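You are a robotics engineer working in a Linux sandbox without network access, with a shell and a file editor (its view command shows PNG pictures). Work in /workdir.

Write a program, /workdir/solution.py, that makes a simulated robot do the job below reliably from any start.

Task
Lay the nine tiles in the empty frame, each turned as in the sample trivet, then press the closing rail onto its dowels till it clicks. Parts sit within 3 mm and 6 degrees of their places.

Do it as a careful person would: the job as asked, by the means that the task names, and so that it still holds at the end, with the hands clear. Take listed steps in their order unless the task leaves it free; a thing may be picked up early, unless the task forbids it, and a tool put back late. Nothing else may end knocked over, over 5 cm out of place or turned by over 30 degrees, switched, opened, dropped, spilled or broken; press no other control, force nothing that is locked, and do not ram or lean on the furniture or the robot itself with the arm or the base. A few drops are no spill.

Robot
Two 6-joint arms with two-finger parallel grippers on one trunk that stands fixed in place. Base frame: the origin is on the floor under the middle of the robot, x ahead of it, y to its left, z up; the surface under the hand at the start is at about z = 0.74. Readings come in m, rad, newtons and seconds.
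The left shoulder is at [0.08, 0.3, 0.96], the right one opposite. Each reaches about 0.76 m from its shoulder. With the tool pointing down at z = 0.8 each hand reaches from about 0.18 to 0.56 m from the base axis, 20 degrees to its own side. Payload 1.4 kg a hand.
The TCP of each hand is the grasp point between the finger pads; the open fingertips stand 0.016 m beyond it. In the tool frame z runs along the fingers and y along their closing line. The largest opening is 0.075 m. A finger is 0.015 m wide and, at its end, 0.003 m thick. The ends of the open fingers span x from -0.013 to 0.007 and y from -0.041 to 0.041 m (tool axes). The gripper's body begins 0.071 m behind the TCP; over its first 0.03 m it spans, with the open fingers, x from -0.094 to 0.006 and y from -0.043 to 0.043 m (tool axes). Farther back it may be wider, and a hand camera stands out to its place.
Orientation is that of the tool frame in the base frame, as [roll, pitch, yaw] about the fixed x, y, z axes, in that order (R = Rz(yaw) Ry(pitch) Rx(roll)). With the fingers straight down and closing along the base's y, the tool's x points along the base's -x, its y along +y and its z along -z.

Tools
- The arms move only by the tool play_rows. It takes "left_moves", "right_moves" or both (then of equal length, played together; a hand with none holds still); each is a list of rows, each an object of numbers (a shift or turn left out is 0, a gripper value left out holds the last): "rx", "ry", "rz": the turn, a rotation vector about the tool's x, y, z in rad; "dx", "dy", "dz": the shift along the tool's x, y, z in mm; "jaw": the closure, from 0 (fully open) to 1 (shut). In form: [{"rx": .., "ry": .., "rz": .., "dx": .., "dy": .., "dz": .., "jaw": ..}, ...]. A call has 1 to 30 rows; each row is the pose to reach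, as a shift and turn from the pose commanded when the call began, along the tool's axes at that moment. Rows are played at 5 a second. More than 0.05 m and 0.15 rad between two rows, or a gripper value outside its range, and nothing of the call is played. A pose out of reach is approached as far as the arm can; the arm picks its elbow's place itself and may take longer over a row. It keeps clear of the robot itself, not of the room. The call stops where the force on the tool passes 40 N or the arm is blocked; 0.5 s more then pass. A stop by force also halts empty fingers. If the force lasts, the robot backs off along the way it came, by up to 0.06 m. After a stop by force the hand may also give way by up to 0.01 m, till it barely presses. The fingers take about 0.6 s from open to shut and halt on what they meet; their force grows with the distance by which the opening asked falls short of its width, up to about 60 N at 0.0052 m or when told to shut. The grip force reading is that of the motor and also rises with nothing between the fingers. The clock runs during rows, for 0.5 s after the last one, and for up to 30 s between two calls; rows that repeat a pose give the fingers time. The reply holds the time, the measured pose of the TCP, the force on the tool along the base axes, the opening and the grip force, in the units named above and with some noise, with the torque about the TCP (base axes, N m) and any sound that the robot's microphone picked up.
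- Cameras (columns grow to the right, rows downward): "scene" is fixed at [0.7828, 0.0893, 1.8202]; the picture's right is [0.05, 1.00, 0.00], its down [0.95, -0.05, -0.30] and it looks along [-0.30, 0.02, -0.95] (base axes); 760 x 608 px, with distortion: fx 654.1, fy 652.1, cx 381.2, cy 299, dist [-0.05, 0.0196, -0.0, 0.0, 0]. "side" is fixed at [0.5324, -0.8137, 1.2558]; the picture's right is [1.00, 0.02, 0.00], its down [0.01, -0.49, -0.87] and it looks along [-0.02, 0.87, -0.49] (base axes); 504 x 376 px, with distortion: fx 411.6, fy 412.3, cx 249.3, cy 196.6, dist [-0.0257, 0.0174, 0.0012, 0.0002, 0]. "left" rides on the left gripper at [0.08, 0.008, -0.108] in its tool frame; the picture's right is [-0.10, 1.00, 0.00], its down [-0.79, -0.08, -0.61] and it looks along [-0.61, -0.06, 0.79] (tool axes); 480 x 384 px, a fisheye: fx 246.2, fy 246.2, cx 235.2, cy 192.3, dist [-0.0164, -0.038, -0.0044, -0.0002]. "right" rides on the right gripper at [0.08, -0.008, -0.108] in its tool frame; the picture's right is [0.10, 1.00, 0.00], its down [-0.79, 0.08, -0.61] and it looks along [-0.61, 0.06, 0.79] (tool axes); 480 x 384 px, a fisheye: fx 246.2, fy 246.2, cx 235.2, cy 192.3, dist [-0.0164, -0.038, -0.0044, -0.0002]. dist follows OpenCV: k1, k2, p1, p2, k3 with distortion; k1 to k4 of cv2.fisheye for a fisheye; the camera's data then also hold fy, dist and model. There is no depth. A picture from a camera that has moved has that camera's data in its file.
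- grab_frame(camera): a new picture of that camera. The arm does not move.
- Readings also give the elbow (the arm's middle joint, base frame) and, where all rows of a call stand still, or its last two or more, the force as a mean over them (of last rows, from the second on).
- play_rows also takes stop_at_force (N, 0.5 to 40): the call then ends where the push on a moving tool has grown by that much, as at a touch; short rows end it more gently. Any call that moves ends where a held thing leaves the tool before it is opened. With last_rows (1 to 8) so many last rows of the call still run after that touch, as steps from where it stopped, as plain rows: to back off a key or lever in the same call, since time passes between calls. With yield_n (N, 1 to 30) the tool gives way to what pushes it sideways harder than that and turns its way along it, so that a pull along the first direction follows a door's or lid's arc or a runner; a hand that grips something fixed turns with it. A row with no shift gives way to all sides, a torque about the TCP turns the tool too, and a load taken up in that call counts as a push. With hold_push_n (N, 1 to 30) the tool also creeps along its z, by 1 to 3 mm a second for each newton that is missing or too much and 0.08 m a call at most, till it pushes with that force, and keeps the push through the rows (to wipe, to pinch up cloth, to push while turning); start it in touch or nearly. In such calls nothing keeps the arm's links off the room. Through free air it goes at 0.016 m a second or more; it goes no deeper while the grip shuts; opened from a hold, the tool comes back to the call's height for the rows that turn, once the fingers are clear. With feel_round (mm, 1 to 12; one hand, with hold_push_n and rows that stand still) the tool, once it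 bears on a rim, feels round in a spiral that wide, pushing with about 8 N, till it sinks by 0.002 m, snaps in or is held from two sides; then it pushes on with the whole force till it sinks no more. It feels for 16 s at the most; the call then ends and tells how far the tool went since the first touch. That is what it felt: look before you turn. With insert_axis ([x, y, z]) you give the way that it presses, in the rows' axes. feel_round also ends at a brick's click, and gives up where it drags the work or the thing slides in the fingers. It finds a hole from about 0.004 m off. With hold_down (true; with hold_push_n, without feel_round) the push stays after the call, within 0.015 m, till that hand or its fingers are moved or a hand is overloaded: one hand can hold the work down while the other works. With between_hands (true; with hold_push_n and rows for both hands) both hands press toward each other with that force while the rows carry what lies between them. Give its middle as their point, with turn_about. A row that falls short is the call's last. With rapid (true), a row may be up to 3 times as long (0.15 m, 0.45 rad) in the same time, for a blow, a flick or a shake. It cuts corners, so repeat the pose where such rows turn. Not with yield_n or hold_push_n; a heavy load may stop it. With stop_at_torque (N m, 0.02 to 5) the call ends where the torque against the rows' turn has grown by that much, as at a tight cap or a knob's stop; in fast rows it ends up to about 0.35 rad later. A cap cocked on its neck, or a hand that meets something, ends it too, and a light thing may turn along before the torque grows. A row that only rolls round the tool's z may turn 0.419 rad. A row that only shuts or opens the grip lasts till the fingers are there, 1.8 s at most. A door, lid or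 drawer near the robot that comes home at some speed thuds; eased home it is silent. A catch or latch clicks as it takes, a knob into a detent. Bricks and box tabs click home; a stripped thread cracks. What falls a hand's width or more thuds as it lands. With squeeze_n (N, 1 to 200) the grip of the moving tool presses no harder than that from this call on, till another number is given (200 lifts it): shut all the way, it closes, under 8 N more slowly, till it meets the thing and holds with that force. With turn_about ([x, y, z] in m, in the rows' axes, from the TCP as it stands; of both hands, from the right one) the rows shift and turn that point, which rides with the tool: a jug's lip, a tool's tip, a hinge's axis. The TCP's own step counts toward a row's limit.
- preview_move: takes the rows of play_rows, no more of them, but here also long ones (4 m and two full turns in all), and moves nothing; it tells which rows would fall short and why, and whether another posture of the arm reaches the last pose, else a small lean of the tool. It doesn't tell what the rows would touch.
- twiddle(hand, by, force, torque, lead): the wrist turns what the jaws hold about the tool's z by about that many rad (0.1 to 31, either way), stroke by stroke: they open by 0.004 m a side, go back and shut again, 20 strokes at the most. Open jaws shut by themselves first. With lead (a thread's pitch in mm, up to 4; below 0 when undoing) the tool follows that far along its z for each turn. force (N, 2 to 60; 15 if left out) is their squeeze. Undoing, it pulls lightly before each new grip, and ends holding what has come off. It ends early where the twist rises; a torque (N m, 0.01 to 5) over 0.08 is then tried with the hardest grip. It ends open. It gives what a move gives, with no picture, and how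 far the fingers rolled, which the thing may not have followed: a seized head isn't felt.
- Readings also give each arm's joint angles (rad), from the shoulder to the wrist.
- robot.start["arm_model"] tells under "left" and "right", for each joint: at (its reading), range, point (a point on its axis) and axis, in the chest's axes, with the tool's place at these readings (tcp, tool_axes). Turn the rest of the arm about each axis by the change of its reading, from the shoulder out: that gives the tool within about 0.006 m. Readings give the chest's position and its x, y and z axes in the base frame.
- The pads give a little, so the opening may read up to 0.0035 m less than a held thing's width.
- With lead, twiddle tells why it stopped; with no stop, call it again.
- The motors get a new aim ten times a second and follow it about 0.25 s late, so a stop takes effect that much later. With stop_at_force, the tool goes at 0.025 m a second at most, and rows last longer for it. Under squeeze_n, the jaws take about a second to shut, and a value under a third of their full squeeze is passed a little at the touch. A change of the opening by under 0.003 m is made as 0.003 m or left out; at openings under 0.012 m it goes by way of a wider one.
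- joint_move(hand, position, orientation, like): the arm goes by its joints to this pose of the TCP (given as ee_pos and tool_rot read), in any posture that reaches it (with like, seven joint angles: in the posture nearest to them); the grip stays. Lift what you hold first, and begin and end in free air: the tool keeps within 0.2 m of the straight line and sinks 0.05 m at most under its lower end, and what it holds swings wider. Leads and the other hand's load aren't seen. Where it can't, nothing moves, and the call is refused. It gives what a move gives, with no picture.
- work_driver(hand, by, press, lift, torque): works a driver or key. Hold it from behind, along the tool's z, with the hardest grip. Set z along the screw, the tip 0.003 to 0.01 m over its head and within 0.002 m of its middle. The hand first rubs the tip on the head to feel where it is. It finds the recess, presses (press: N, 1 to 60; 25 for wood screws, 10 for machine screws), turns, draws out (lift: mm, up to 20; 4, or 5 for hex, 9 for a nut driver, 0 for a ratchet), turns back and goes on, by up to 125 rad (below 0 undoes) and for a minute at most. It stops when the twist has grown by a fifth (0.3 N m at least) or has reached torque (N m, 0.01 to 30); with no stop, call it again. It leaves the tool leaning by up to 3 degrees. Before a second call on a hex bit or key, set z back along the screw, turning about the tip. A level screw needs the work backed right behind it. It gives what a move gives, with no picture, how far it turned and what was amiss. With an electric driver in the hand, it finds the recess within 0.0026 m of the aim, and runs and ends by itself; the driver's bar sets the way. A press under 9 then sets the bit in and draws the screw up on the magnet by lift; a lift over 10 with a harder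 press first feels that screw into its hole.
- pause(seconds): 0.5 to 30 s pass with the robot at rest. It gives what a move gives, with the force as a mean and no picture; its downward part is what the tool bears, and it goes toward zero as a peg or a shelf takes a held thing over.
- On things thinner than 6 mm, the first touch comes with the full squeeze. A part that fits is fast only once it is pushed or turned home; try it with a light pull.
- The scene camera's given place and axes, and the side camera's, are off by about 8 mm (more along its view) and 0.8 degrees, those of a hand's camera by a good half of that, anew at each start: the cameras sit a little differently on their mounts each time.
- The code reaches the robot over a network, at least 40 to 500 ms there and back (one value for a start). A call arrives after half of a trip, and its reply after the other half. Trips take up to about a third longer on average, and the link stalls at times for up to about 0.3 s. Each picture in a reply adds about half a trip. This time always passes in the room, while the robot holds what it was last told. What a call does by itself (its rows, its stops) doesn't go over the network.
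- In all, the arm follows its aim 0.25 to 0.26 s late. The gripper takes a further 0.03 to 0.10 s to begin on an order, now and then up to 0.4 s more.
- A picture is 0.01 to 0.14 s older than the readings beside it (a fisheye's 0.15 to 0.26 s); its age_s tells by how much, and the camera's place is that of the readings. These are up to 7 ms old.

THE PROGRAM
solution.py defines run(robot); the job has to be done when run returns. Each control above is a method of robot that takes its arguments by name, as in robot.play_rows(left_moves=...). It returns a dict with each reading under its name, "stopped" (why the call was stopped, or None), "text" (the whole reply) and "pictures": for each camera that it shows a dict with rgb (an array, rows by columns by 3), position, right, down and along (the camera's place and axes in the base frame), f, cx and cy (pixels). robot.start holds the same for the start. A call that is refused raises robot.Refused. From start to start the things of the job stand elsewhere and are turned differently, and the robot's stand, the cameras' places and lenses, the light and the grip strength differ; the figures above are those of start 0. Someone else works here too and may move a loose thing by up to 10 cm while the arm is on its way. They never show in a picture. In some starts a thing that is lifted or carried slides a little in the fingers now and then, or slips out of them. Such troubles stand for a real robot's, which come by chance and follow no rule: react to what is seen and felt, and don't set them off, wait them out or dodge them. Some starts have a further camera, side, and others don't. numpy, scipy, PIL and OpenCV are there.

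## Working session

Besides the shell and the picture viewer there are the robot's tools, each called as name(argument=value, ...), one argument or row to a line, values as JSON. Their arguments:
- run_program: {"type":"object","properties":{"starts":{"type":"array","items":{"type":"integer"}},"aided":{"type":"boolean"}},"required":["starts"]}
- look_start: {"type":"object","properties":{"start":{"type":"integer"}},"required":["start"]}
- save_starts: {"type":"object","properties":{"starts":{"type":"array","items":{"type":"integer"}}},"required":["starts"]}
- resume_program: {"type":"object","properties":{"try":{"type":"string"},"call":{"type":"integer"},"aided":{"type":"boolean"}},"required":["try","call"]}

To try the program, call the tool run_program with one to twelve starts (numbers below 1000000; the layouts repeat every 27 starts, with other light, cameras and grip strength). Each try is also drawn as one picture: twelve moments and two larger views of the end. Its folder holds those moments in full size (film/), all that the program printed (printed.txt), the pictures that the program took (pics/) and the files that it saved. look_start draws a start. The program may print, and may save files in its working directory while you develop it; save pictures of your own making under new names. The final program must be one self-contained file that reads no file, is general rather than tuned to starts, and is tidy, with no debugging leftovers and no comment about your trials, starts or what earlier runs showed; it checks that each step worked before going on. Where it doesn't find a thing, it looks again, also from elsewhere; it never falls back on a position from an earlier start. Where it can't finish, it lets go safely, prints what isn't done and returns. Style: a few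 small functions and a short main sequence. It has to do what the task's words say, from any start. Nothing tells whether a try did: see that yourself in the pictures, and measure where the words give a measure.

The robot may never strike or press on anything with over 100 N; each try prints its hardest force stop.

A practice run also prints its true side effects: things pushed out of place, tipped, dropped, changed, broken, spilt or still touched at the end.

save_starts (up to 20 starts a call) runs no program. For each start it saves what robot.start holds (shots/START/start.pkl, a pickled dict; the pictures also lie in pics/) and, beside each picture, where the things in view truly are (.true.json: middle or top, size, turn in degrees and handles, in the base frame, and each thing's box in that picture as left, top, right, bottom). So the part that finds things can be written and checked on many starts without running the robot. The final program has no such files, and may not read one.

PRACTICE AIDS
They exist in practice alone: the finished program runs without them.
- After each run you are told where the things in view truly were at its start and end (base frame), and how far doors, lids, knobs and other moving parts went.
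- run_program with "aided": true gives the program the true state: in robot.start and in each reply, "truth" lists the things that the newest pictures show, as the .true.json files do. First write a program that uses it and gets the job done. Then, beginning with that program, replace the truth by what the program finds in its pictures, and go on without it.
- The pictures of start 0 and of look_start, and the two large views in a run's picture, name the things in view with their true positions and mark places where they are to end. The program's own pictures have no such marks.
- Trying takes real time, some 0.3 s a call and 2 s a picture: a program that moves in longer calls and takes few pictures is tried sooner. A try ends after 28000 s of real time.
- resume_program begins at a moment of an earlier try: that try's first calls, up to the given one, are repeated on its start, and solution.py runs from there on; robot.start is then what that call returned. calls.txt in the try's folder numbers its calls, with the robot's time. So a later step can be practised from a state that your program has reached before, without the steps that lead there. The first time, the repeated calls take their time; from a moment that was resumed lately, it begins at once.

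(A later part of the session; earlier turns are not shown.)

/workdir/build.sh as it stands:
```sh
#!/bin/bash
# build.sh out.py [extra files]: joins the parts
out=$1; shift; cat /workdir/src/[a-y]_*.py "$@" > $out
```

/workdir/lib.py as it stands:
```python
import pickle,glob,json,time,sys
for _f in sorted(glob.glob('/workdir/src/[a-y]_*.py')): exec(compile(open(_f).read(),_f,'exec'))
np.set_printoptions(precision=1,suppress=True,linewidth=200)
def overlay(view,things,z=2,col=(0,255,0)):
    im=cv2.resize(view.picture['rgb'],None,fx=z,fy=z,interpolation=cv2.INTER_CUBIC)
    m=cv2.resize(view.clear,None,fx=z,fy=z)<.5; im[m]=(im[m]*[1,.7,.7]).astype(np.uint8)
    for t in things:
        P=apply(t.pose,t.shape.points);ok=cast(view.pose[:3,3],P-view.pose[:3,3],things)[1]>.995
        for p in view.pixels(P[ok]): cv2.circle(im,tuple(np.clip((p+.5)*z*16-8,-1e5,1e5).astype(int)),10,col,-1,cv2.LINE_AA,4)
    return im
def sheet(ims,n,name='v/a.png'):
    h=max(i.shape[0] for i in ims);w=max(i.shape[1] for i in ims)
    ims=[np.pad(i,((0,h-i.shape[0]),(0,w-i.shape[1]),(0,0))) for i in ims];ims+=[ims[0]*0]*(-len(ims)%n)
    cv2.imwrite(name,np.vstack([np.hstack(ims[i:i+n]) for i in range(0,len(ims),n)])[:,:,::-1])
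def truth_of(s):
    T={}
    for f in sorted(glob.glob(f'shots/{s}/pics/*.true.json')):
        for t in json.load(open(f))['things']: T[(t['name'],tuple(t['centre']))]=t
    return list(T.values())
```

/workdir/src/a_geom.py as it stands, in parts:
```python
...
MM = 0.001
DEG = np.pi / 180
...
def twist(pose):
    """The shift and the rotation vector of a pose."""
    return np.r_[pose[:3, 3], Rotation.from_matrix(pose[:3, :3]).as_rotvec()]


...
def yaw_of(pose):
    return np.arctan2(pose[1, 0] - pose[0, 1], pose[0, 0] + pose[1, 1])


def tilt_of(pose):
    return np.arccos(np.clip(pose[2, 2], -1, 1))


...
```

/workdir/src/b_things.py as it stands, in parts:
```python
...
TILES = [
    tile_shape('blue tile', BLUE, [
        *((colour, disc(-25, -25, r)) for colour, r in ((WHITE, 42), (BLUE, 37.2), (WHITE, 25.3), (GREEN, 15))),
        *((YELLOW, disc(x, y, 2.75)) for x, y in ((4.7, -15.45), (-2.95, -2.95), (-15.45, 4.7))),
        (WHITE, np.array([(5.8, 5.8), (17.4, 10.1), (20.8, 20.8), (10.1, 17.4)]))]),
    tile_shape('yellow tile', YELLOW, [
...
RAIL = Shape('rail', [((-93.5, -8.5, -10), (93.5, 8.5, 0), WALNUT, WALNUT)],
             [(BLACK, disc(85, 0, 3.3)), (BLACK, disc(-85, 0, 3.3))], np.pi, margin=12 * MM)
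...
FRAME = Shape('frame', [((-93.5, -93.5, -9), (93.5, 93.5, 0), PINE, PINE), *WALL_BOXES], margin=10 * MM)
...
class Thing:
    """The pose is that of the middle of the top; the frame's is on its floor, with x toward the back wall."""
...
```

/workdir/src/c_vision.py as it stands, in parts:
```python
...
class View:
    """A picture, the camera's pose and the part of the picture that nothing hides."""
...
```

View /workdir/start0/pics/000_scene.png

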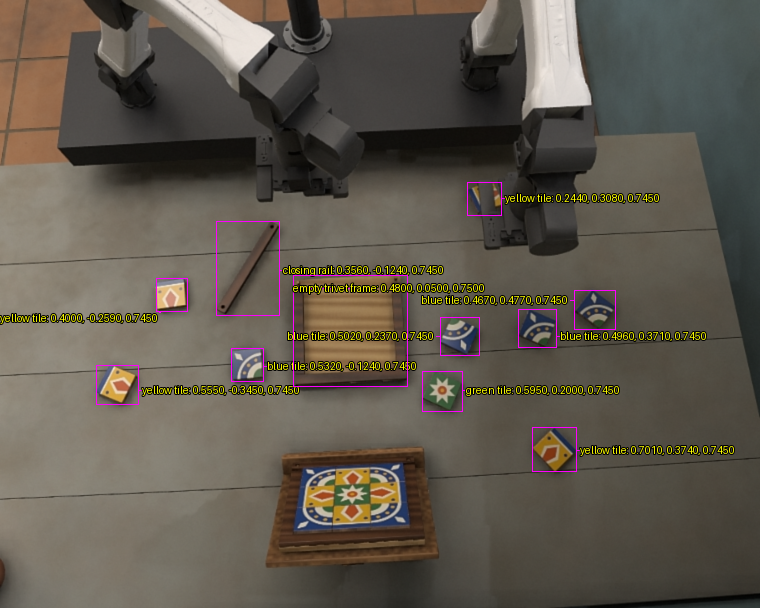

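```bash
cd /workdir; ./build.sh solution.py src/z_dev.py; python -c "import ast;ast.parse(open('solution.py').read())"
```

```text
(no output)
```

run_program(
  starts=[0,1,2],
  aided=true,
)

```text
start 0: the program crashed; ended at 122 s after 79 calls; force stops 0; side effects: none; picture: runs/013_start0/film.png
truly, at the start (base frame, m): green tile middle [0.595, 0.2, 0.745], turned 62.0 degrees; yellow tile middle [0.4, -0.259, 0.745], turned 96.0 degrees; blue tile middle [0.496, 0.371, 0.745], turned 152.0 degrees; yellow tile middle [0.555, -0.345, 0.745], turned 155.0 degrees; blue tile middle [0.532, -0.124, 0.745], turned -177.0 degrees; yellow tile middle [0.701, 0.374, 0.745], turned 39.0 degrees; blue tile middle [0.467, 0.477, 0.745], turned 137.0 degrees; yellow tile middle [0.244, 0.308, 0.745], turned -162.0 degrees; blue tile middle [0.502, 0.237, 0.745], turned -29.0 degrees; closing rail middle [0.356, -0.124, 0.745], turned 150.0 degrees; empty trivet frame middle [0.48, 0.05, 0.75], turned -90.0 degrees
truly, at the end (base frame, m): green tile middle [0.595, 0.2, 0.745], turned 62.0 degrees; yellow tile middle [0.4, -0.259, 0.745], turned 96.0 degrees; blue tile middle [0.496, 0.371, 0.745], turned 152.0 degrees; yellow tile middle [0.555, -0.345, 0.745], turned 155.0 degrees; blue tile middle [0.532, -0.124, 0.745], turned -177.0 degrees; yellow tile middle [0.701, 0.374, 0.745], turned 39.0 degrees; blue tile middle [0.467, 0.477, 0.745], turned 137.0 degrees; yellow tile middle [0.244, 0.308, 0.745], turned -162.0 degrees; blue tile middle [0.532, 0.101, 0.756], turned -1.0 degrees; closing rail middle [0.356, -0.124, 0.745], turned 150.0 degrees; empty trivet frame middle [0.481, 0.05, 0.75], turned -90.0 degrees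; sample trivet middle [0.765, 0.05, 0.868], turned -90.0 degrees
s [22.3 51.  10.6]
  113    TEXT 68 ["left joints allow a turn about the tool's z of: [2.443, -1.571]"]
  113     p24 frame ag 0.95 [0.3 0.2 -0.1 | -0.0 -0.0 0.0]
  113     p24 blue tile ag 0.89 [-0.5 -0.0 -0.0 | -0.0 0.0 0.1]
  113    tile (50.1 50.4 11.0 y0.0 t0.0) tips [22.3 51.  10.6]
  115    TEXT 70 ["left joints allow a turn about the tool's z of: [2.443, -1.571]"]
  115     p25 frame ag 0.96 [0.1 0.2 -0.2 | 0.0 -0.1 0.0]
  115     p25 blue tile ag 0.90 [-0.5 0.1 -0.0 | -0.0 0.0 0.0]
  115    tile (49.9 50.6 11.0 y0.0 t0.0) tips [22.4 51.  10.5]
  116    TEXT 72 ["left joints allow a turn about the tool's z of: [2.443, -1.571]"]
  116     p26 frame ag 0.97 [0.2 -0.1 0.7 | 0.0 -0.0 -0.0]
  116     p26 blue tile ag 0.88 [-0.7 0.1 -0.0 | -0.0 0.0 0.2]
  116    tile (49.8 50.7 11.0 y0.2 t0.0) tips [22.3 51.1 10.6]
  118    TEXT 74 ["left joints allow a turn about the tool's z of: [2.443, -1.571]"]
  118     p27 frame ag 0.95 [-0.0 0.2 -0.9 | -0.1 0.1 -0.0]
  118     p27 blue tile ag 0.92 [0.1 -0.1 -0.0 | -0.0 -0.0 -0.2]
  118    tile (50.4 50.6 11.0 y0.0 t0.0) tips [22.3 51.  10.8]
  119    TEXT 76 ["left joints allow a turn about the tool's z of: [2.443, -1.571]"]
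  119     p28 frame ag 0.95 [-0.2 -0.2 -0.0 | 0.1 -0.1 -0.1]
  119     p28 blue tile ag 0.92 [-0.3 0.2 -0.0 | -0.0 0.0 0.0]
  119    tile (50.1 50.7 11.0 y0.1 t0.0) tips [22.6 51.2 10.5]
  122    TEXT 78 ["left joints allow a turn about the tool's z of: [2.443, -1.571]"]
  122     p29 frame ag 0.97 [-0.7 -1.7 2.6 | -0.2 0.0 -0.1]
  122     p29 blue tile ag 0.93 [0.1 0.2 -0.0 | -0.0 -0.0 -0.4]
  122    tile (50.1 50.9 11.0 y-0.4 t0.0) tips [16.  58.3 46.7]
Traceback (most recent call last):
  File "solution.py", line 1231, in run
    try: _run(Spy(robot))
         ~~~~^^^^^^^^^^^^
  File "solution.py", line 1175, in run
    carry_out(table, step)
    ~~~~~~~~~^^^^^^^^^^^^^
  File "solution.py", line 1156, in carry_out
    lay_tile(table, step)
    ~~~~~~~~^^^^^^^^^^^^^
  File "solution.py", line 1092, in lay_tile
    push_home(table, arm, step.thing, step.cell)
    ~~~~~~~~~^^^^^^^^^^^^^^^^^^^^^^^^^^^^^^^^^^^
  File "solution.py", line 1082, in push_home
    raise Failed(f'the {tile.shape.name} did not get into its cell')
<run_path>.Failed: the blue tile did not get into its cell

start 1: the program crashed; ended at 123 s after 76 calls; force stops 0; side effects: none; picture: runs/013_start1/film.png
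truly, at the start (base frame, m): green tile middle [0.244, -0.068, 0.745], turned 156.0 degrees; yellow tile middle [0.632, -0.288, 0.745], turned 169.0 degrees; blue tile middle [0.47, 0.06, 0.745], turned -169.0 degrees; yellow tile middle [0.52, -0.419, 0.745], turned -115.0 degrees; blue tile middle [0.507, -0.311, 0.745], turned -123.0 degrees; yellow tile middle [0.633, -0.029, 0.745], turned -53.0 degrees; blue tile middle [0.622, 0.108, 0.745], turned 108.0 degrees; yellow tile middle [0.54, 0.188, 0.745], turned -130.0 degrees; blue tile middle [0.384, 0.242, 0.745], turned -179.0 degrees; closing rail middle [0.523, -0.544, 0.745], turned 139.0 degrees
truly, at the end (base frame, m): green tile middle [0.244, -0.068, 0.745], turned 156.0 degrees; yellow tile middle [0.632, -0.288, 0.745], turned 169.0 degrees; blue tile middle [0.47, 0.06, 0.745], turned -169.0 degrees; yellow tile middle [0.52, -0.419, 0.745], turned -115.0 degrees; blue tile middle [0.529, -0.197, 0.756], turned -97.0 degrees; yellow tile middle [0.633, -0.029, 0.745], turned -53.0 degrees; blue tile middle [0.622, 0.108, 0.745], turned 108.0 degrees; yellow tile middle [0.54, 0.188, 0.745], turned -130.0 degrees; blue tile middle [0.384, 0.242, 0.745], turned -179.0 degrees; closing rail middle [0.523, -0.544, 0.745], turned 139.0 degrees; empty trivet frame middle [0.48, -0.151, 0.75], turned -90.0 degrees; sample trivet middle [0.764, -0.15, 0.868], turned -90.0 degrees
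54.2   9.9]
  115    TEXT 67 ["right joints allow a turn about the tool's z of: [1.92, -2.269]", 'the left forearm leant on something, up to 22 N']
  115     p25 frame ag 0.95 [-0.0 0.0 0.0 | 0.1 0.0 0.1]
  115     p25 blue tile ag 0.95 [-0.0 -0.6 -0.0 | 0.0 -0.0 0.2]
  115    tile (47.4 -47.2 11.0 y-97.8 t0.0) tips [ 20.4 -54.2  10. ]
  117    TEXT 69 ["right joints allow a turn about the tool's z of: [1.92, -2.269]", 'the left forearm leant on something, up to 22 N']
  117     p26 frame ag 0.95 [0.1 -0.1 -0.0 | -0.0 0.0 -0.1]
  117     p26 blue tile ag 0.93 [-0.0 -0.5 -0.0 | -0.0 -0.0 0.3]
  117    tile (47.5 -47.1 11.0 y-97.5 t0.0) tips [ 20.5 -54.2  10. ]
  119    TEXT 71 ["right joints allow a turn about the tool's z of: [1.92, -2.269]", 'the left forearm leant on something, up to 22 N']
  119     p27 frame ag 0.96 [0.0 -0.1 -0.0 | 0.0 0.0 0.1]
  119     p27 blue tile ag 0.95 [0.1 -0.6 -0.0 | 0.0 -0.0 0.2]
  119    tile (47.5 -47.1 11.0 y-97.3 t0.0) tips [ 20.6 -54.2  10. ]
  120    TEXT 73 ["right joints allow a turn about the tool's z of: [1.92, -2.269]", 'the left forearm leant on something, up to 22 N']
  120     p28 frame ag 0.95 [-0.0 0.3 0.1 | 0.0 0.0 -0.0]
  120     p28 blue tile ag 0.93 [-0.1 -0.4 -0.0 | -0.0 -0.0 0.4]
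  120    tile (47.7 -46.9 11.0 y-97.0 t0.0) tips [ 20.6 -54.2  10. ]
  123    TEXT 75 ["right joints allow a turn about the tool's z of: [1.92, -2.269]", 'the left forearm leant on something, up to 23 N']
  123     p29 frame ag 0.89 [-1.0 1.7 2.9 | 0.0 -0.1 0.2]
  123     p29 blue tile ag 0.89 [0.2 0.1 -0.0 | 0.0 -0.0 0.0]
  123    tile (47.8 -47.2 11.0 y-96.9 t0.0) tips [ 12.5 -58.8  47.1]
Traceback (most recent call last):
  File "solution.py", line 1231, in run
    try: _run(Spy(robot))
         ~~~~^^^^^^^^^^^^
  File "solution.py", line 1175, in run
    carry_out(table, step)
    ~~~~~~~~~^^^^^^^^^^^^^
  File "solution.py", line 1156, in carry_out
    lay_tile(table, step)
    ~~~~~~~~^^^^^^^^^^^^^
  File "solution.py", line 1092, in lay_tile
    push_home(table, arm, step.thing, step.cell)
    ~~~~~~~~~^^^^^^^^^^^^^^^^^^^^^^^^^^^^^^^^^^^
  File "solution.py", line 1082, in push_home
    raise Failed(f'the {tile.shape.name} did not get into its cell')
<run_path>.Failed: the blue tile did not get into its cell

start 2: the program crashed; ended at 75 s after 28 calls; force stops 0; side effects: none; picture: runs/013_start2/film.png
truly, at the start (base frame, m): green tile middle [0.644, 0.102, 0.745], turned -78.0 degrees; yellow tile middle [0.568, -0.455, 0.745], turned -162.0 degrees; blue tile middle [0.423, 0.252, 0.745], turned 108.0 degrees; yellow tile middle [0.509, -0.211, 0.745], turned 170.0 degrees; blue tile middle [0.494, -0.35, 0.745], turned -109.0 degrees; yellow tile middle [0.425, 0.377, 0.745], turned 157.0 degrees; blue tile middle [0.252, 0.069, 0.745], turned -157.0 degrees; yellow tile middle [0.381, 0.135, 0.745], turned -58.0 degrees; blue tile middle [0.515, 0.295, 0.745], turned -61.0 degrees; closing rail middle [0.255, -0.209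, 0.745], turned 134.0 degrees; empty trivet frame middle [0.48, -0.05, 0.75], turned -90.0 degrees
truly, at the end (base frame, m): green tile middle [0.644, 0.102, 0.745], turned -78.0 degrees; yellow tile middle [0.568, -0.455, 0.745], turned -162.0 degrees; blue tile middle [0.423, 0.252, 0.745], turned 108.0 degrees; yellow tile middle [0.509, -0.211, 0.745], turned 170.0 degrees; blue tile middle [0.494, -0.35, 0.745], turned -109.0 degrees; yellow tile middle [0.425, 0.377, 0.745], turned 157.0 degrees; blue tile middle [0.252, 0.069, 0.745], turned -157.0 degrees; yellow tile middle [0.381, 0.135, 0.745], turned -58.0 degrees; blue tile middle [0.515, 0.295, 0.745], turned -61.0 degrees; closing rail middle [0.255, -0.209, 0.745], turned 134.0 degrees
ut the tool's z of: [2.443, -1.745]"]
   43     p5 frame ag 0.87 [-10.8 -16.5 10.6 | -3.4 -0.2 0.6]
   47    TEXT 17 ["left joints allow a turn about the tool's z of: [3.142, -1.047]"]
   47     p6 frame ag 0.89 [0.3 2.5 -2.0 | -0.3 0.4 0.3]
   54    TEXT 19 ["left joints allow a turn about the tool's z of: [2.094, -2.094]"]
   55    TEXT 20 ["left joints allow a turn about the tool's z of: [2.094, -2.094]"]
   55 bias [12.5 -0.9 -0.3] [-0.1  0.3  0.1  1.5  2.  -1.7]
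   55     p7 frame ag 0.42 [-0.1 0.1 -0.0 | -0.0 -0.0 -0.0]
   55 MAP frame (488.8 -49.1 750.0 y-0.3 t0.0) missing [0, 0, 0, 0] call 21
   55 STEP left blue tile (248.1 72.9 751.0 y-157.4 t0.0) lean 20 -> (1, -1) (-79.0 -45.5 11.0 y-90.0 t0.0)
   61    TEXT 22 ["left joints allow a turn about the tool's z of: [2.094, -2.094]"]
   65    TEXT 23 ["left hand out of reach, approached as far as the arm can: row 14 (row 14: the arm would meet the robot's body; short by 0.004 m and 0.017 rad)", "left joints allow a turn about the tool's z of: [1.745, 0.0]"]
   66    TEXT 24 ["left hand out of reach, approached as far as the arm can: row 5 (row 5: the arm would meet the robot's body; short by 0.01 m and 0.0 rad)", "left joints allow a turn about the tool's z of: [1.745, 0.0]"]
   66     p8 blue tile ag 0.76 [-8.6 -8.1 -0.1 | 0.6 2.0 4.5]
   72    TEXT 26 ["left hand out of reach, approached as far as the arm can: row 22 (row 22: the arm would meet the robot's body; short by 0.01 m and 0.035 rad)", "left joints allow a turn about the tool's z of: [0.0, -1.396]"]
   74    TEXT 27 ["left joints allow a turn about the tool's z of: [0.175, -0.524]"]
   74     p9 blue tile ag 0.76 NOT FOUND
Traceback (most recent call last):
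  File "solution.py", line 1231, in run
    try: _run(Spy(robot))
         ~~~~^^^^^^^^^^^^
  File "solution.py", line 1175, in run
    carry_out(table, step)
    ~~~~~~~~~^^^^^^^^^^^^^
  File "solution.py", line 1152, in carry_out
    pick(table, step)
    ~~~~^^^^^^^^^^^^^
  File "solution.py", line 970, in pick
    see_loose(table, arm, thing, arm.view())
    ~~~~~~~~~^^^^^^^^^^^^^^^^^^^^^^^^^^^^^^^
  File "solution.py", line 918, in see_loose
    raise Failed(f'the {thing.shape.name} does not lie where it was')
<run_path>.Failed: the blue tile does not lie where it was
```

```bash
cd /workdir; sed -i 's/if not l.startswith((.t:.,.left_.,.right_.,.chest.))\]/if not l.startswith(("t:","left_","right_","chest")) and "joints allow" not in l]/' src/z_dev.py; grep -n "extra=" src/z_dev.py; grep -v "TEXT [0-9]* \[\"[a-z]* joints allow[^,]*,[^,]*$" runs/013_start0/printed.txt | cut -c1-220 | head -120
```

```text
20:                extra=[l for l in r['text'].split('\n') if not l.startswith(("t:","left_","right_","chest")) and "joints allow" not in l]
   10 mount [-2.  -0.3  6.2] 0.48
   17 mount [-3.8  1.8 -1.9] 0.68
   17     p2 frame ag 0.42 [7.0 50.0 -0.0 | 0.0 -0.0 0.0]
   25     p3 frame ag 0.85 [-27.5 3.7 -1.3 | 0.1 1.1 0.3]
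   28     p4 frame ag 0.87 [-0.0 -3.3 -1.4 | 0.3 0.6 -0.2]
   36 bias [17.  -0.1 -0.5] [-0.3  0.1 -0.1 -1.1  1.  -0.4]
   42     p5 frame ag 0.68 [-26.0 -16.9 10.6 | -2.4 -2.1 -2.4]
   46     p6 frame ag 0.86 [-1.5 3.1 -1.8 | -0.4 0.5 0.5]
   53 bias [30.2 -3.2  0.4] [-0.5  0.4 -0.1  2.2  1.7  0.9]
   53     p7 frame ag 0.42 [-0.0 -0.2 -0.0 | 0.0 -0.0 0.0]
   53 MAP frame (507.0 49.8 750.0 y0.0 t0.0) missing [0, 0, 0, 0] call 22
   53 STEP left blue tile (520.9 234.7 751.0 y-29.4 t0.0) lean 20 -> (1, 1) (-79.0 45.5 11.0 y0.0 t0.0)
   65     p8 blue tile ag 0.91 [6.2 6.0 -5.0 | 0.7 -0.5 0.0]
   67     p9 blue tile ag 0.88 [0.4 2.6 2.3 | 0.2 -0.1 0.1]
   76     p10 blue tile ag 0.86 [0.7 -0.3 0.3 | -0.1 -0.2 0.1]
   76    grip (-13.7 0.4 -6.0 y0.4 t160.2) gap 49.3 F 29.9
   80     p11 blue tile ag 0.88 [-0.0 0.0 -0.1 | -0.0 -0.1 -0.0]
   80    grip (-13.7 0.4 -6.0 y0.7 t160.3) gap 49.3 F 29.3
   80     p11 frame ag 0.78 [-8.4 -5.6 3.5 | -0.2 0.1 -0.3]
   80    held vs goal [ 8.4  4.  31.1  0.  -0.   0. ]
   83     p12 blue tile ag 0.88 [0.2 -0.0 -0.1 | -0.0 -0.1 -0.0]
   83    grip (-14.0 0.4 -5.8 y0.9 t160.4) gap 49.3 F 29.2
   83     p12 frame ag 0.72 [0.2 -0.5 1.6 | -0.0 -0.1 0.0]
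   83    held vs goal [-0.1  1.8 12.8 -0.  -0.2  0.1]
   89     p13 blue tile ag 0.89 [-0.2 0.0 0.1 | 0.0 0.2 0.1]
   89    grip (-13.7 0.4 -6.0 y0.6 t160.2) gap 49.3 F 29.1
   89     p13 frame ag 0.73 [0.9 2.2 -0.7 | -0.1 0.0 0.2]
   89    held vs goal [-0.2 -0.8  3.7 -0.2  0.2  0.2]
   95     p14 frame ag 0.68 [-1.5 -2.4 0.5 | 0.3 0.1 -0.2]
   95     p14 blue tile ag 0.89 [-1.1 0.4 -0.0 | -0.0 0.0 0.3]
   95    tile (-80.4 45.2 11.0 y0.5 t0.0) tips [-113.8   44.3   23. ]
   99     p15 frame ag 0.74 [1.3 3.6 -0.8 | 0.1 0.1 0.5]
   99     p15 blue tile ag 0.95 [-1.3 -2.6 -0.0 | 0.0 0.0 -0.4]
   99    tile (-35.5 49.1 11.0 y0.1 t0.0) tips [-65.2  49.3   8.9]
  101     p16 frame ag 0.79 [1.6 0.9 0.1 | -0.2 -0.0 -0.3]
  101     p16 blue tile ag 0.92 [-3.3 -1.8 -0.0 | 0.0 0.0 -0.1]
  101    tile (7.2 49.9 11.0 y0.1 t0.0) tips [-21.1  50.2  10. ]
  103     p17 frame ag 0.95 [-0.3 1.3 0.3 | 0.1 0.0 -0.1]
  103     p17 blue tile ag 0.87 [-0.4 -1.0 -0.0 | 0.0 0.0 0.2]
  103    tile (46.2 50.7 11.0 y0.2 t0.0) tips [18.6 51.  10.6]
  104     p18 frame ag 0.94 [0.8 1.0 -0.6 | 0.0 -0.1 0.0]
  104     p18 blue tile ag 0.90 [-0.5 -0.5 -0.0 | 0.0 0.0 -0.3]
  104    tile (50.3 50.2 11.0 y-0.1 t0.0) tips [22.4 50.6 10.8]
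  106     p19 frame ag 0.95 [0.1 -0.4 0.9 | -0.0 -0.1 -0.0]
  106     p19 blue tile ag 0.90 [-0.6 0.3 -0.0 | -0.0 0.0 0.2]
  106    tile (49.9 50.5 11.0 y0.1 t0.0) tips [22.5 50.9 10.7]
  107     p20 frame ag 0.95 [0.1 -0.0 -0.9 | 0.0 0.1 -0.0]
  107     p20 blue tile ag 0.93 [0.1 -0.1 -0.0 | -0.0 -0.0 -0.1]
  107    tile (50.4 50.3 11.0 y-0.0 t0.0) tips [22.2 50.8 11.1]
  109     p21 frame ag 0.94 [-0.1 0.0 -0.1 | 0.1 0.0 0.1]
  109     p21 blue tile ag 0.93 [-0.3 0.1 -0.0 | -0.0 -0.0 0.0]
  109    tile (50.1 50.4 11.0 y0.0 t0.0) tips [22.3 50.9 10.9]
  110     p22 frame ag 0.96 [0.0 -0.0 -0.1 | -0.1 0.0 0.0]
  110     p22 blue tile ag 0.90 [-0.1 -0.0 -0.0 | -0.0 -0.0 -0.2]
  110    tile (50.2 50.4 11.0 y-0.2 t0.0) tips [22.3 50.9 10.8]
  112     p23 frame ag 0.95 [0.0 0.4 -0.2 | 0.1 0.0 -0.0]
  112     p23 blue tile ag 0.89 [-0.3 0.1 -0.0 | -0.0 0.0 0.1]
  112    tile (50.0 50.5 11.0 y-0.1 t0.0) tips [22.3 51.  10.6]
  113     p24 frame ag 0.95 [0.3 0.2 -0.1 | -0.0 -0.0 0.0]
  113     p24 blue tile ag 0.89 [-0.5 -0.0 -0.0 | -0.0 0.0 0.1]
  113    tile (50.1 50.4 11.0 y0.0 t0.0) tips [22.3 51.  10.6]
  115     p25 frame ag 0.96 [0.1 0.2 -0.2 | 0.0 -0.1 0.0]
  115     p25 blue tile ag 0.90 [-0.5 0.1 -0.0 | -0.0 0.0 0.0]
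  115    tile (49.9 50.6 11.0 y0.0 t0.0) tips [22.4 51.  10.5]
  116     p26 frame ag 0.97 [0.2 -0.1 0.7 | 0.0 -0.0 -0.0]
  116     p26 blue tile ag 0.88 [-0.7 0.1 -0.0 | -0.0 0.0 0.2]
  116    tile (49.8 50.7 11.0 y0.2 t0.0) tips [22.3 51.1 10.6]
  118     p27 frame ag 0.95 [-0.0 0.2 -0.9 | -0.1 0.1 -0.0]
  118     p27 blue tile ag 0.92 [0.1 -0.1 -0.0 | -0.0 -0.0 -0.2]
  118    tile (50.4 50.6 11.0 y0.0 t0.0) tips [22.3 51.  10.8]
  119     p28 frame ag 0.95 [-0.2 -0.2 -0.0 | 0.1 -0.1 -0.1]
  119     p28 blue tile ag 0.92 [-0.3 0.2 -0.0 | -0.0 0.0 0.0]
  119    tile (50.1 50.7 11.0 y0.1 t0.0) tips [22.6 51.2 10.5]
  122     p29 frame ag 0.97 [-0.7 -1.7 2.6 | -0.2 0.0 -0.1]
  122     p29 blue tile ag 0.93 [0.1 0.2 -0.0 | -0.0 -0.0 -0.4]
  122    tile (50.1 50.9 11.0 y-0.4 t0.0) tips [16.  58.3 46.7]
Traceback (most recent call last):
  File "solution.py", line 1231, in run
    try: _run(Spy(robot))
         ~~~~^^^^^^^^^^^^
  File "solution.py", line 1175, in run
    carry_out(table, step)
    ~~~~~~~~~^^^^^^^^^^^^^
  File "solution.py", line 1156, in carry_out
    lay_tile(table, step)
    ~~~~~~~~^^^^^^^^^^^^^
  File "solution.py", line 1092, in lay_tile
    push_home(table, arm, step.thing, step.cell)
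    ~~~~~~~~~^^^^^^^^^^^^^^^^^^^^^^^^^^^^^^^^^^^
  File "solution.py", line 1082, in push_home
    raise Failed(f'the {tile.shape.name} did not get into its cell')
<run_path>.Failed: the blue tile did not get into its cell
```

```bash
cd /workdir; grep -v "TEXT [0-9]* \[\"[a-z]* joints allow[^,]*,[^,]*$" runs/013_start1/printed.txt | sed 's/"[a-z]* joints allow[^]]*\]",//' | cut -c1-220 | head -110
```

```text
    6 mount [-1.3 -0.5 -1.4] 0.84
   14 mount [5.2 1.9 2.3] 0.51
   14     p2 frame ag 0.61 [-1.5 -162.6 -0.0 | 0.0 -0.0 -0.6]
   20     p3 frame ag 0.90 [-11.3 19.9 10.7 | -0.6 -3.5 1.8]
   24     p4 frame ag 0.92 [0.2 -2.9 -0.4 | 0.5 -0.3 -0.0]
   31 bias [ 24.8 -11.8   0.4] [-0.7  0.4  0.   2.5 -0.9  1.4]
   39     p5 frame ag 0.87 [-20.9 7.9 1.8 | -1.8 2.2 1.3]
   42     p6 frame ag 0.74 [0.7 2.1 -0.7 | -0.3 0.4 0.1]
   51    TEXT 21 [ 'the left forearm leant on something, up to 16 N']
   51 bias [ 11.5 -13.2  -0.6] [ 0.2  0.3 -0.  -0.8  2.3 -2. ]
   53    TEXT 22 [ 'the left forearm leant on something, up to 19 N']
   53     p7 frame ag 0.60 [0.0 -0.1 -0.0 | 0.0 0.0 0.0]
   53 MAP frame (498.5 -162.7 750.0 y-0.6 t0.0) missing [0, 0, 0, 0] call 23
   53 STEP right blue tile (524.1 -323.2 751.0 y-124.1 t0.0) lean 20 -> (1, -1) (-79.0 -45.5 11.0 y-90.0 t0.0)
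   60    TEXT 24 [ 'the left forearm leant on something, up to 20 N']
   66    TEXT 25 [ 'the left forearm leant on something, up to 20 N']
   66     p8 blue tile ag 0.95 [-0.3 1.8 -2.0 | 0.2 -0.4 -0.2]
   68    TEXT 27 [ 'the left forearm leant on something, up to 20 N']
   68     p9 blue tile ag 0.93 [-1.2 -0.9 0.1 | -0.2 -0.3 0.2]
   70    TEXT 29 [ 'the left forearm leant on something, up to 20 N']
   72    TEXT 30 [ 'the left forearm leant on something, up to 20 N']
   73    TEXT 31 [ 'the left forearm leant on something, up to 21 N']
   76    TEXT 32 [ 'the left forearm leant on something, up to 21 N']
   77    TEXT 33 [ 'the left forearm leant on something, up to 21 N']
   77     p10 blue tile ag 0.88 [-0.4 1.6 0.5 | 0.2 0.5 0.6]
   77    grip (0.3 -14.6 -6.2 y86.4 t160.1) gap 49.3 F 27.1
   80    TEXT 35 [ 'the left forearm leant on something, up to 21 N']
   80     p11 blue tile ag 0.89 [-0.0 -0.0 -0.0 | 0.0 -0.0 0.0]
   80    grip (0.3 -14.6 -6.2 y86.6 t160.2) gap 49.3 F 27.5
   80     p11 frame ag 0.80 [-1.6 3.0 3.9 | 0.4 -0.2 -0.1]
   80    held vs goal [ 2.3 -5.5 32.  -0.7  0.3 -0.3]
   83    TEXT 37 [ 'the left forearm leant on something, up to 21 N']
   84    TEXT 38 [ 'the left forearm leant on something, up to 21 N']
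   84     p12 blue tile ag 0.88 [-0.0 -0.0 0.0 | -0.0 0.1 0.0]
   84    grip (0.3 -14.6 -6.2 y86.0 t160.1) gap 49.3 F 27.6
   84     p12 frame ag 0.72 [0.5 -2.8 -0.3 | -0.0 0.0 -0.3]
   84    held vs goal [-1.1  1.  15.2 -0.3  0.1  0.4]
   86    TEXT 40 [ 'the left forearm leant on something, up to 21 N']
   86     p13 blue tile ag 0.89 [0.0 -0.1 0.1 | -0.0 -0.0 0.0]
   86    grip (0.3 -14.4 -6.3 y86.1 t160.1) gap 49.3 F 27.4
   86     p13 frame ag 0.81 [-0.5 0.5 -0.3 | 0.2 -0.0 -0.1]
   86    held vs goal [ 0.1  1.6  1.8 -0.1 -0.1  0.5]
   88    TEXT 42 [ 'the left forearm leant on something, up to 21 N']
   91    TEXT 43 [ 'the left forearm leant on something, up to 21 N']
   93    TEXT 44 [ 'the left forearm leant on something, up to 21 N']
   93     p14 frame ag 0.70 [-0.6 1.2 1.3 | -0.3 -0.0 -0.1]
   93     p14 blue tile ag 0.90 [0.6 -1.8 -0.0 | -0.0 0.0 0.1]
   93    tile (-80.7 -44.5 11.0 y-89.4 t0.0) tips [-113.7  -44.4   23.7]
   95    TEXT 46 [ 'the left forearm leant on something, up to 21 N']
   97    TEXT 47 [ 'the left forearm leant on something, up to 21 N']
   97     p15 frame ag 0.72 [0.8 -1.8 -0.6 | 0.1 0.1 -0.0]
   97     p15 blue tile ag 0.92 [-6.1 1.9 -0.0 | -0.0 -0.0 -0.6]
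   97    tile (-35.5 -45.6 11.0 y-90.0 t0.0) tips [-68.3 -50.7   6.9]
   99    TEXT 49 [ 'the left forearm leant on something, up to 21 N']
   99     p16 frame ag 0.77 [0.7 0.1 0.3 | 0.1 0.0 0.2]
   99     p16 blue tile ag 0.95 [-5.7 -2.8 -0.0 | -0.0 0.0 -3.5]
   99    tile (7.0 -46.0 11.0 y-93.5 t0.0) tips [-24.  -54.8   8.9]
  101    TEXT 51 [ 'the left forearm leant on something, up to 21 N']
  101     p17 frame ag 0.95 [0.6 0.3 0.3 | 0.1 0.1 0.1]
  101     p17 blue tile ag 0.94 [-3.9 -2.4 -0.0 | -0.0 -0.0 -5.1]
  101    tile (43.6 -47.7 11.0 y-98.5 t0.0) tips [ 14.1 -54.5   9.4]
  103    TEXT 53 [ 'the left forearm leant on something, up to 22 N']
  103     p18 frame ag 0.94 [0.7 -0.2 -0.3 | -0.0 -0.1 -0.2]
  103     p18 blue tile ag 0.94 [0.3 -2.5 -0.0 | 0.0 -0.0 -0.5]
  103    tile (47.3 -47.6 11.0 y-99.0 t0.0) tips [ 19.8 -54.1  10.5]
  105    TEXT 55 [ 'the left forearm leant on something, up to 22 N']
  105     p19 frame ag 0.94 [0.0 -0.3 -0.3 | -0.1 0.0 -0.0]
  105     p19 blue tile ag 0.92 [0.2 -0.5 -0.0 | 0.0 -0.0 0.1]
  105    tile (47.0 -47.7 11.0 y-98.9 t0.0) tips [ 20.  -54.3  10.2]
  107    TEXT 57 [ 'the left forearm leant on something, up to 21 N']
  107     p20 frame ag 0.94 [0.2 -0.1 -0.4 | -0.1 0.0 -0.1]
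  107     p20 blue tile ag 0.92 [-0.0 -0.6 -0.0 | -0.0 -0.0 0.1]
  107    tile (47.1 -47.6 11.0 y-98.9 t0.0) tips [ 20.1 -54.2  10.1]
  108    TEXT 59 [ 'the left forearm leant on something, up to 21 N']
  108     p21 frame ag 0.94 [0.0 -0.1 -0.1 | 0.0 -0.0 0.1]
  108     p21 blue tile ag 0.93 [0.1 -0.7 -0.0 | -0.0 -0.0 0.2]
  108    tile (47.1 -47.6 11.0 y-98.6 t0.0) tips [ 20.1 -54.3  10.1]
  110    TEXT 61 [ 'the left forearm leant on something, up to 21 N']
  110     p22 frame ag 0.94 [-0.0 0.2 -0.0 | -0.0 -0.1 0.0]
  110     p22 blue tile ag 0.92 [0.1 -0.7 -0.0 | -0.0 -0.0 0.1]
  110    tile (47.0 -47.6 11.0 y-98.5 t0.0) tips [ 20.3 -54.3  10. ]
  112    TEXT 63 [ 'the left forearm leant on something, up to 21 N']
  112     p23 frame ag 0.95 [-0.1 -0.2 -0.6 | 0.0 0.0 -0.1]
  112     p23 blue tile ag 0.93 [-0.2 -0.2 -0.0 | 0.0 -0.0 0.3]
  112    tile (47.4 -47.4 11.0 y-98.2 t0.0) tips [ 20.3 -54.2  10.1]
  113    TEXT 65 [ 'the left forearm leant on something, up to 22 N']
  113     p24 frame ag 0.94 [-0.0 -0.0 -0.2 | -0.1 0.0 0.0]
  113     p24 blue tile ag 0.93 [0.1 -0.6 -0.0 | -0.0 -0.0 0.2]
  113    tile (47.3 -47.3 11.0 y-98.0 t0.0) tips [ 20.4 -54.2   9.9]
  115    TEXT 67 [ 'the left forearm leant on something, up to 22 N']
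  115     p25 frame ag 0.95 [-0.0 0.0 0.0 | 0.1 0.0 0.1]
  115     p25 blue tile ag 0.95 [-0.0 -0.6 -0.0 | 0.0 -0.0 0.2]
  115    tile (47.4 -47.2 11.0 y-97.8 t0.0) tips [ 20.4 -54.2  10. ]
  117    TEXT 69 [ 'the left forearm leant on something, up to 22 N']
  117     p26 frame ag 0.95 [0.1 -0.1 -0.0 | -0.0 0.0 -0.1]
  117     p26 blue tile ag 0.93 [-0.0 -0.5 -0.0 | -0.0 -0.0 0.3]
  117    tile (47.5 -47.1 11.0 y-97.5 t0.0) tips [ 20.5 -54.2  10. ]
  119    TEXT 71 [ 'the left forearm leant on something, up to 22 N']
  119     p27 frame ag 0.96 [0.0 -0.1 -0.0 | 0.0 0.0 0.1]
  119     p27 blue tile ag 0.95 [0.1 -0.6 -0.0 | 0.0 -0.0 0.2]
  119    tile (47.5 -47.1 11.0 y-97.3 t0.0) tips [ 20.6 -54.2  10. ]
  120    TEXT 73 [ 'the left forearm leant on something, up to 22 N']
  120     p28 frame ag 0.95 [-0.0 0.3 0.1 | 0.0 0.0 -0.0]
  120     p28 blue tile ag 0.93 [-0.1 -0.4 -0.0 | -0.0 -0.0 0.4]
  120    tile (47.7 -46.9 11.0 y-97.0 t0.0) tips [ 20.6 -54.2  10. ]
  123    TEXT 75 [ 'the left forearm leant on something, up to 23 N']
  123     p29 frame ag 0.89 [-1.0 1.7 2.9 | 0.0 -0.1 0.2]
  123     p29 blue tile ag 0.89 [0.2 0.1 -0.0 | 0.0 -0.0 0.0]
  123    tile (47.8 -47.2 11.0 y-96.9 t0.0) tips [ 12.5 -58.8  47.1]
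Traceback (most recent call last):
```

View /workdir/runs/013_start1/film.png

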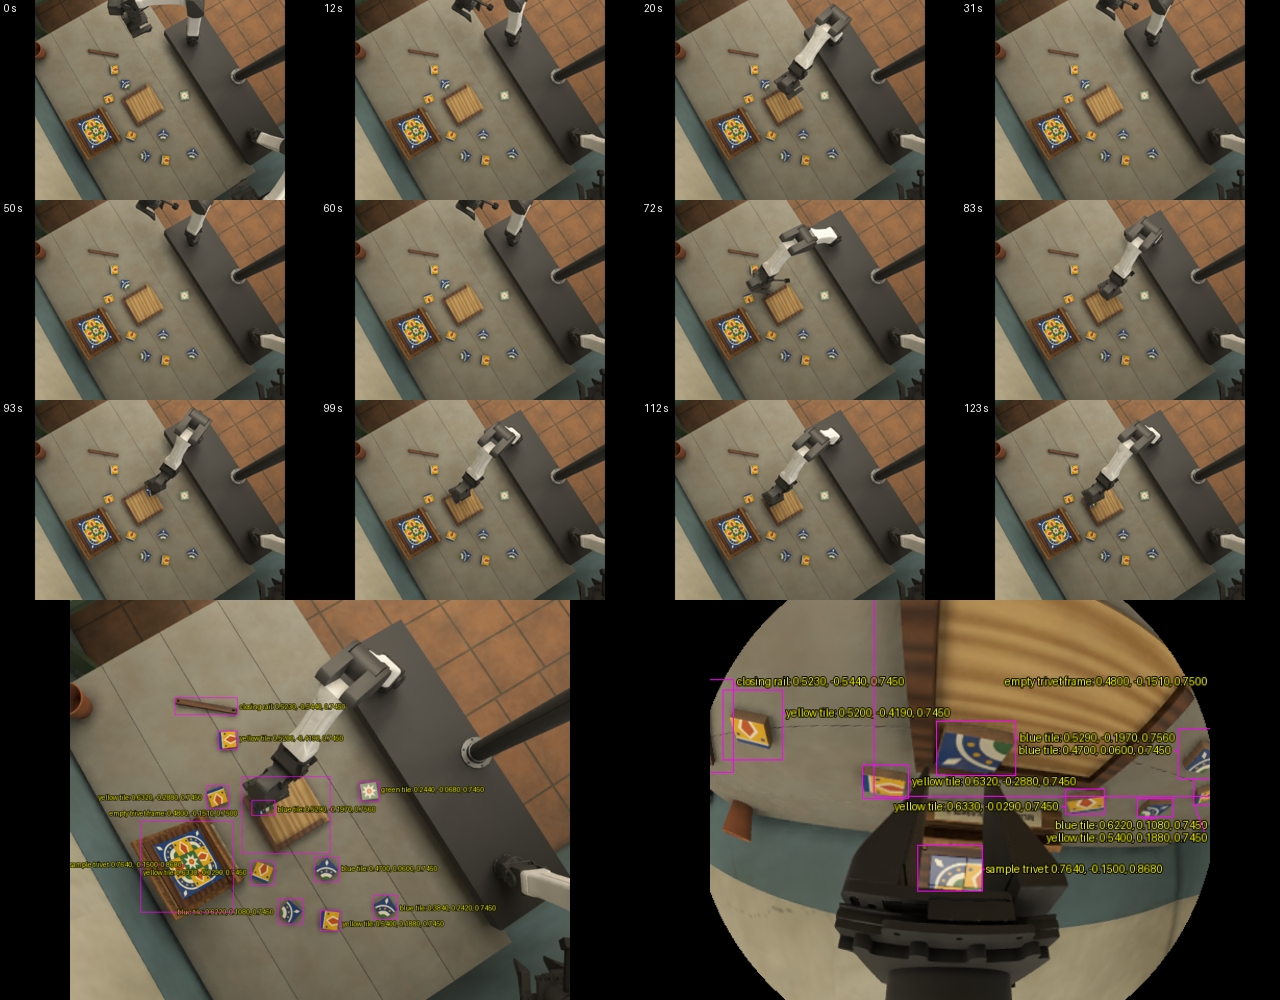

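```bash
cd /workdir; ls runs/013_start1 runs/013_start1/film; cat > u1.py <<'E'
exec(open('lib.py').read())
def load(r):
    st,LOG,PICS=pickle.load(open(f'runs/{r}/log.pkl','rb'))
    for p in PICS: p['rgb']=cv2.imdecode(p['rgb'],1)
    return st,LOG,PICS
SH={s.name:s for s in TILES+[RAIL,FRAME]}
def un(l): return [Thing(SH[n],p) for n,p in l]
def view_of(e,PICS):
    v=View(PICS[e[1]],e[2].copy());v.clear=np.unpackbits(e[3])[:v.clear.size].reshape(v.clear.shape).astype(np.float32);return v
def six(T): return '[%.1f %.1f %.1f | %.1f %.1f %.1f]'%tuple(twist(T)/[MM,MM,MM,DEG,DEG,DEG])
def flat(T): return '(%.1f %.1f %.1f y%.1f t%.1f)'%(*T[:3,3]/MM,yaw_of(T)/DEG,tilt_of(T)/DEG)
E
python - <<'E'
exec(open('u1.py').read())
st,LOG,PICS=load('013_start1')
for e in LOG:
    if e[0]=='call' and e[1] in(5,6,7,8,9,19,20,21,22): print(e[1],e[2],e[3]['t'],e[3]['left_ee_pos'],e[3]['left_tool_rot'],e[3]['left_joint angles'],e[3]['left_elbow'],e[3]['left_wrist_force'])
print(st['arm_model']['left'])
sheet([PICS[2]['rgb'],PICS[7]['rgb'],PICS[0]['rgb'],PICS[1]['rgb']],2)
E
```

```text
runs/013_start1:
calls.txt
film
film.png
log.pkl
pics
printed.txt
solution.py

runs/013_start1/film:
00_0s.png
01_12s.png
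02_20s.png
03_31s.png
04_50s.png
05_60s.png
06_72s.png
07_83s.png
08_93s.png
09_99s.png
10_112s.png
11_123s.png
5 joint_move 7.8 [0.2688, 0.4525, 0.9864] [3.131, -0.004, -3.136] [-0.538, 0.086, 0.0, 1.712, 1.342, 1.581, -0.532] [0.0971, 0.322, 1.223] [0.0, -0.3, 0.2]
6 play_rows 12.2 [0.1713, 0.5206, 0.9307] [3.138, 0.0, -2.044] [-1.1, 0.093, 0.0, 1.927, 1.124, 1.574, -0.003] [0.08, 0.339, 1.2231] [-0.1, -0.8, 1.0]
7 play_rows 13.5 [0.1713, 0.5206, 0.9306] [3.138, 0.0, -2.044] [-1.1, 0.093, 0.0, 1.927, 1.124, 1.574, -0.003] [0.08, 0.339, 1.2231] [0.1, -0.1, 2.1]
20 play_rows 49.6 [0.1699, 0.5132, 0.9284] [-3.096, -0.016, -2.025] [-1.126, 0.082, 0.0, 1.95, 1.126, 1.525, -0.009] [0.0779, 0.337, 1.223] [-1.3, -3.6, -1.3]
21 play_rows 51.1 [0.1637, 0.5053, 0.938] [-3.096, -0.081, -2.035] [-1.131, 0.099, 0.0, 1.908, 1.218, 1.527, -0.024] [0.0799, 0.3421, 1.2229] [0.9, -10.7, -1.7]
22 play_rows 53.2 [0.1642, 0.5051, 0.9382] [-3.091, -0.082, -2.035] [-1.131, 0.099, 0.0, 1.906, 1.22, 1.522, -0.024] [0.0799, 0.3421, 1.2229] [1.2, -11.3, 0.2]
{'at': [-0.53791, 0.08535, 0.0, 1.71182, 1.34216, 1.58144, -0.53285], 'range': [[-2.58309, 3.01942], [-1.53589, 2.05949], [0.0, 0.0], [0.03491, 3.05433], [-1.53589, 1.53589], [0.03491, 3.10669], [-2.05949, 2.05949]], 'point': [[0.06, 0.3, -0.0409], [0.0772, 0.3102, 0.0], [0.0772, 0.3102, 0.0], [0.0965, 0.3218, 0.263], [0.3131, 0.451, 0.2665], [0.3472, 0.4713, 0.1926], [0.3131, 0.4514, 0.1572]], 'axis': [[0.0, 0.0, -1.0], [-0.5123, 0.8588, 0.0], [0.0, 0.0, 0.0], [-0.5123, 0.8588, 0.0], [-0.5123, 0.8588, 0.0], [0.8588, 0.5123, 0.0023], [0.0035, -0.0102, 0.9999]], 'slides': [False, False, False, False, False, False, False], 'tcp': [0.2687, 0.4526, 0.0264], 'tool_axes': [[-1.0, -0.0051, 0.0034], [-0.0051, 0.9999, 0.0103], [-0.0035, 0.0102, -0.9999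]]}
```

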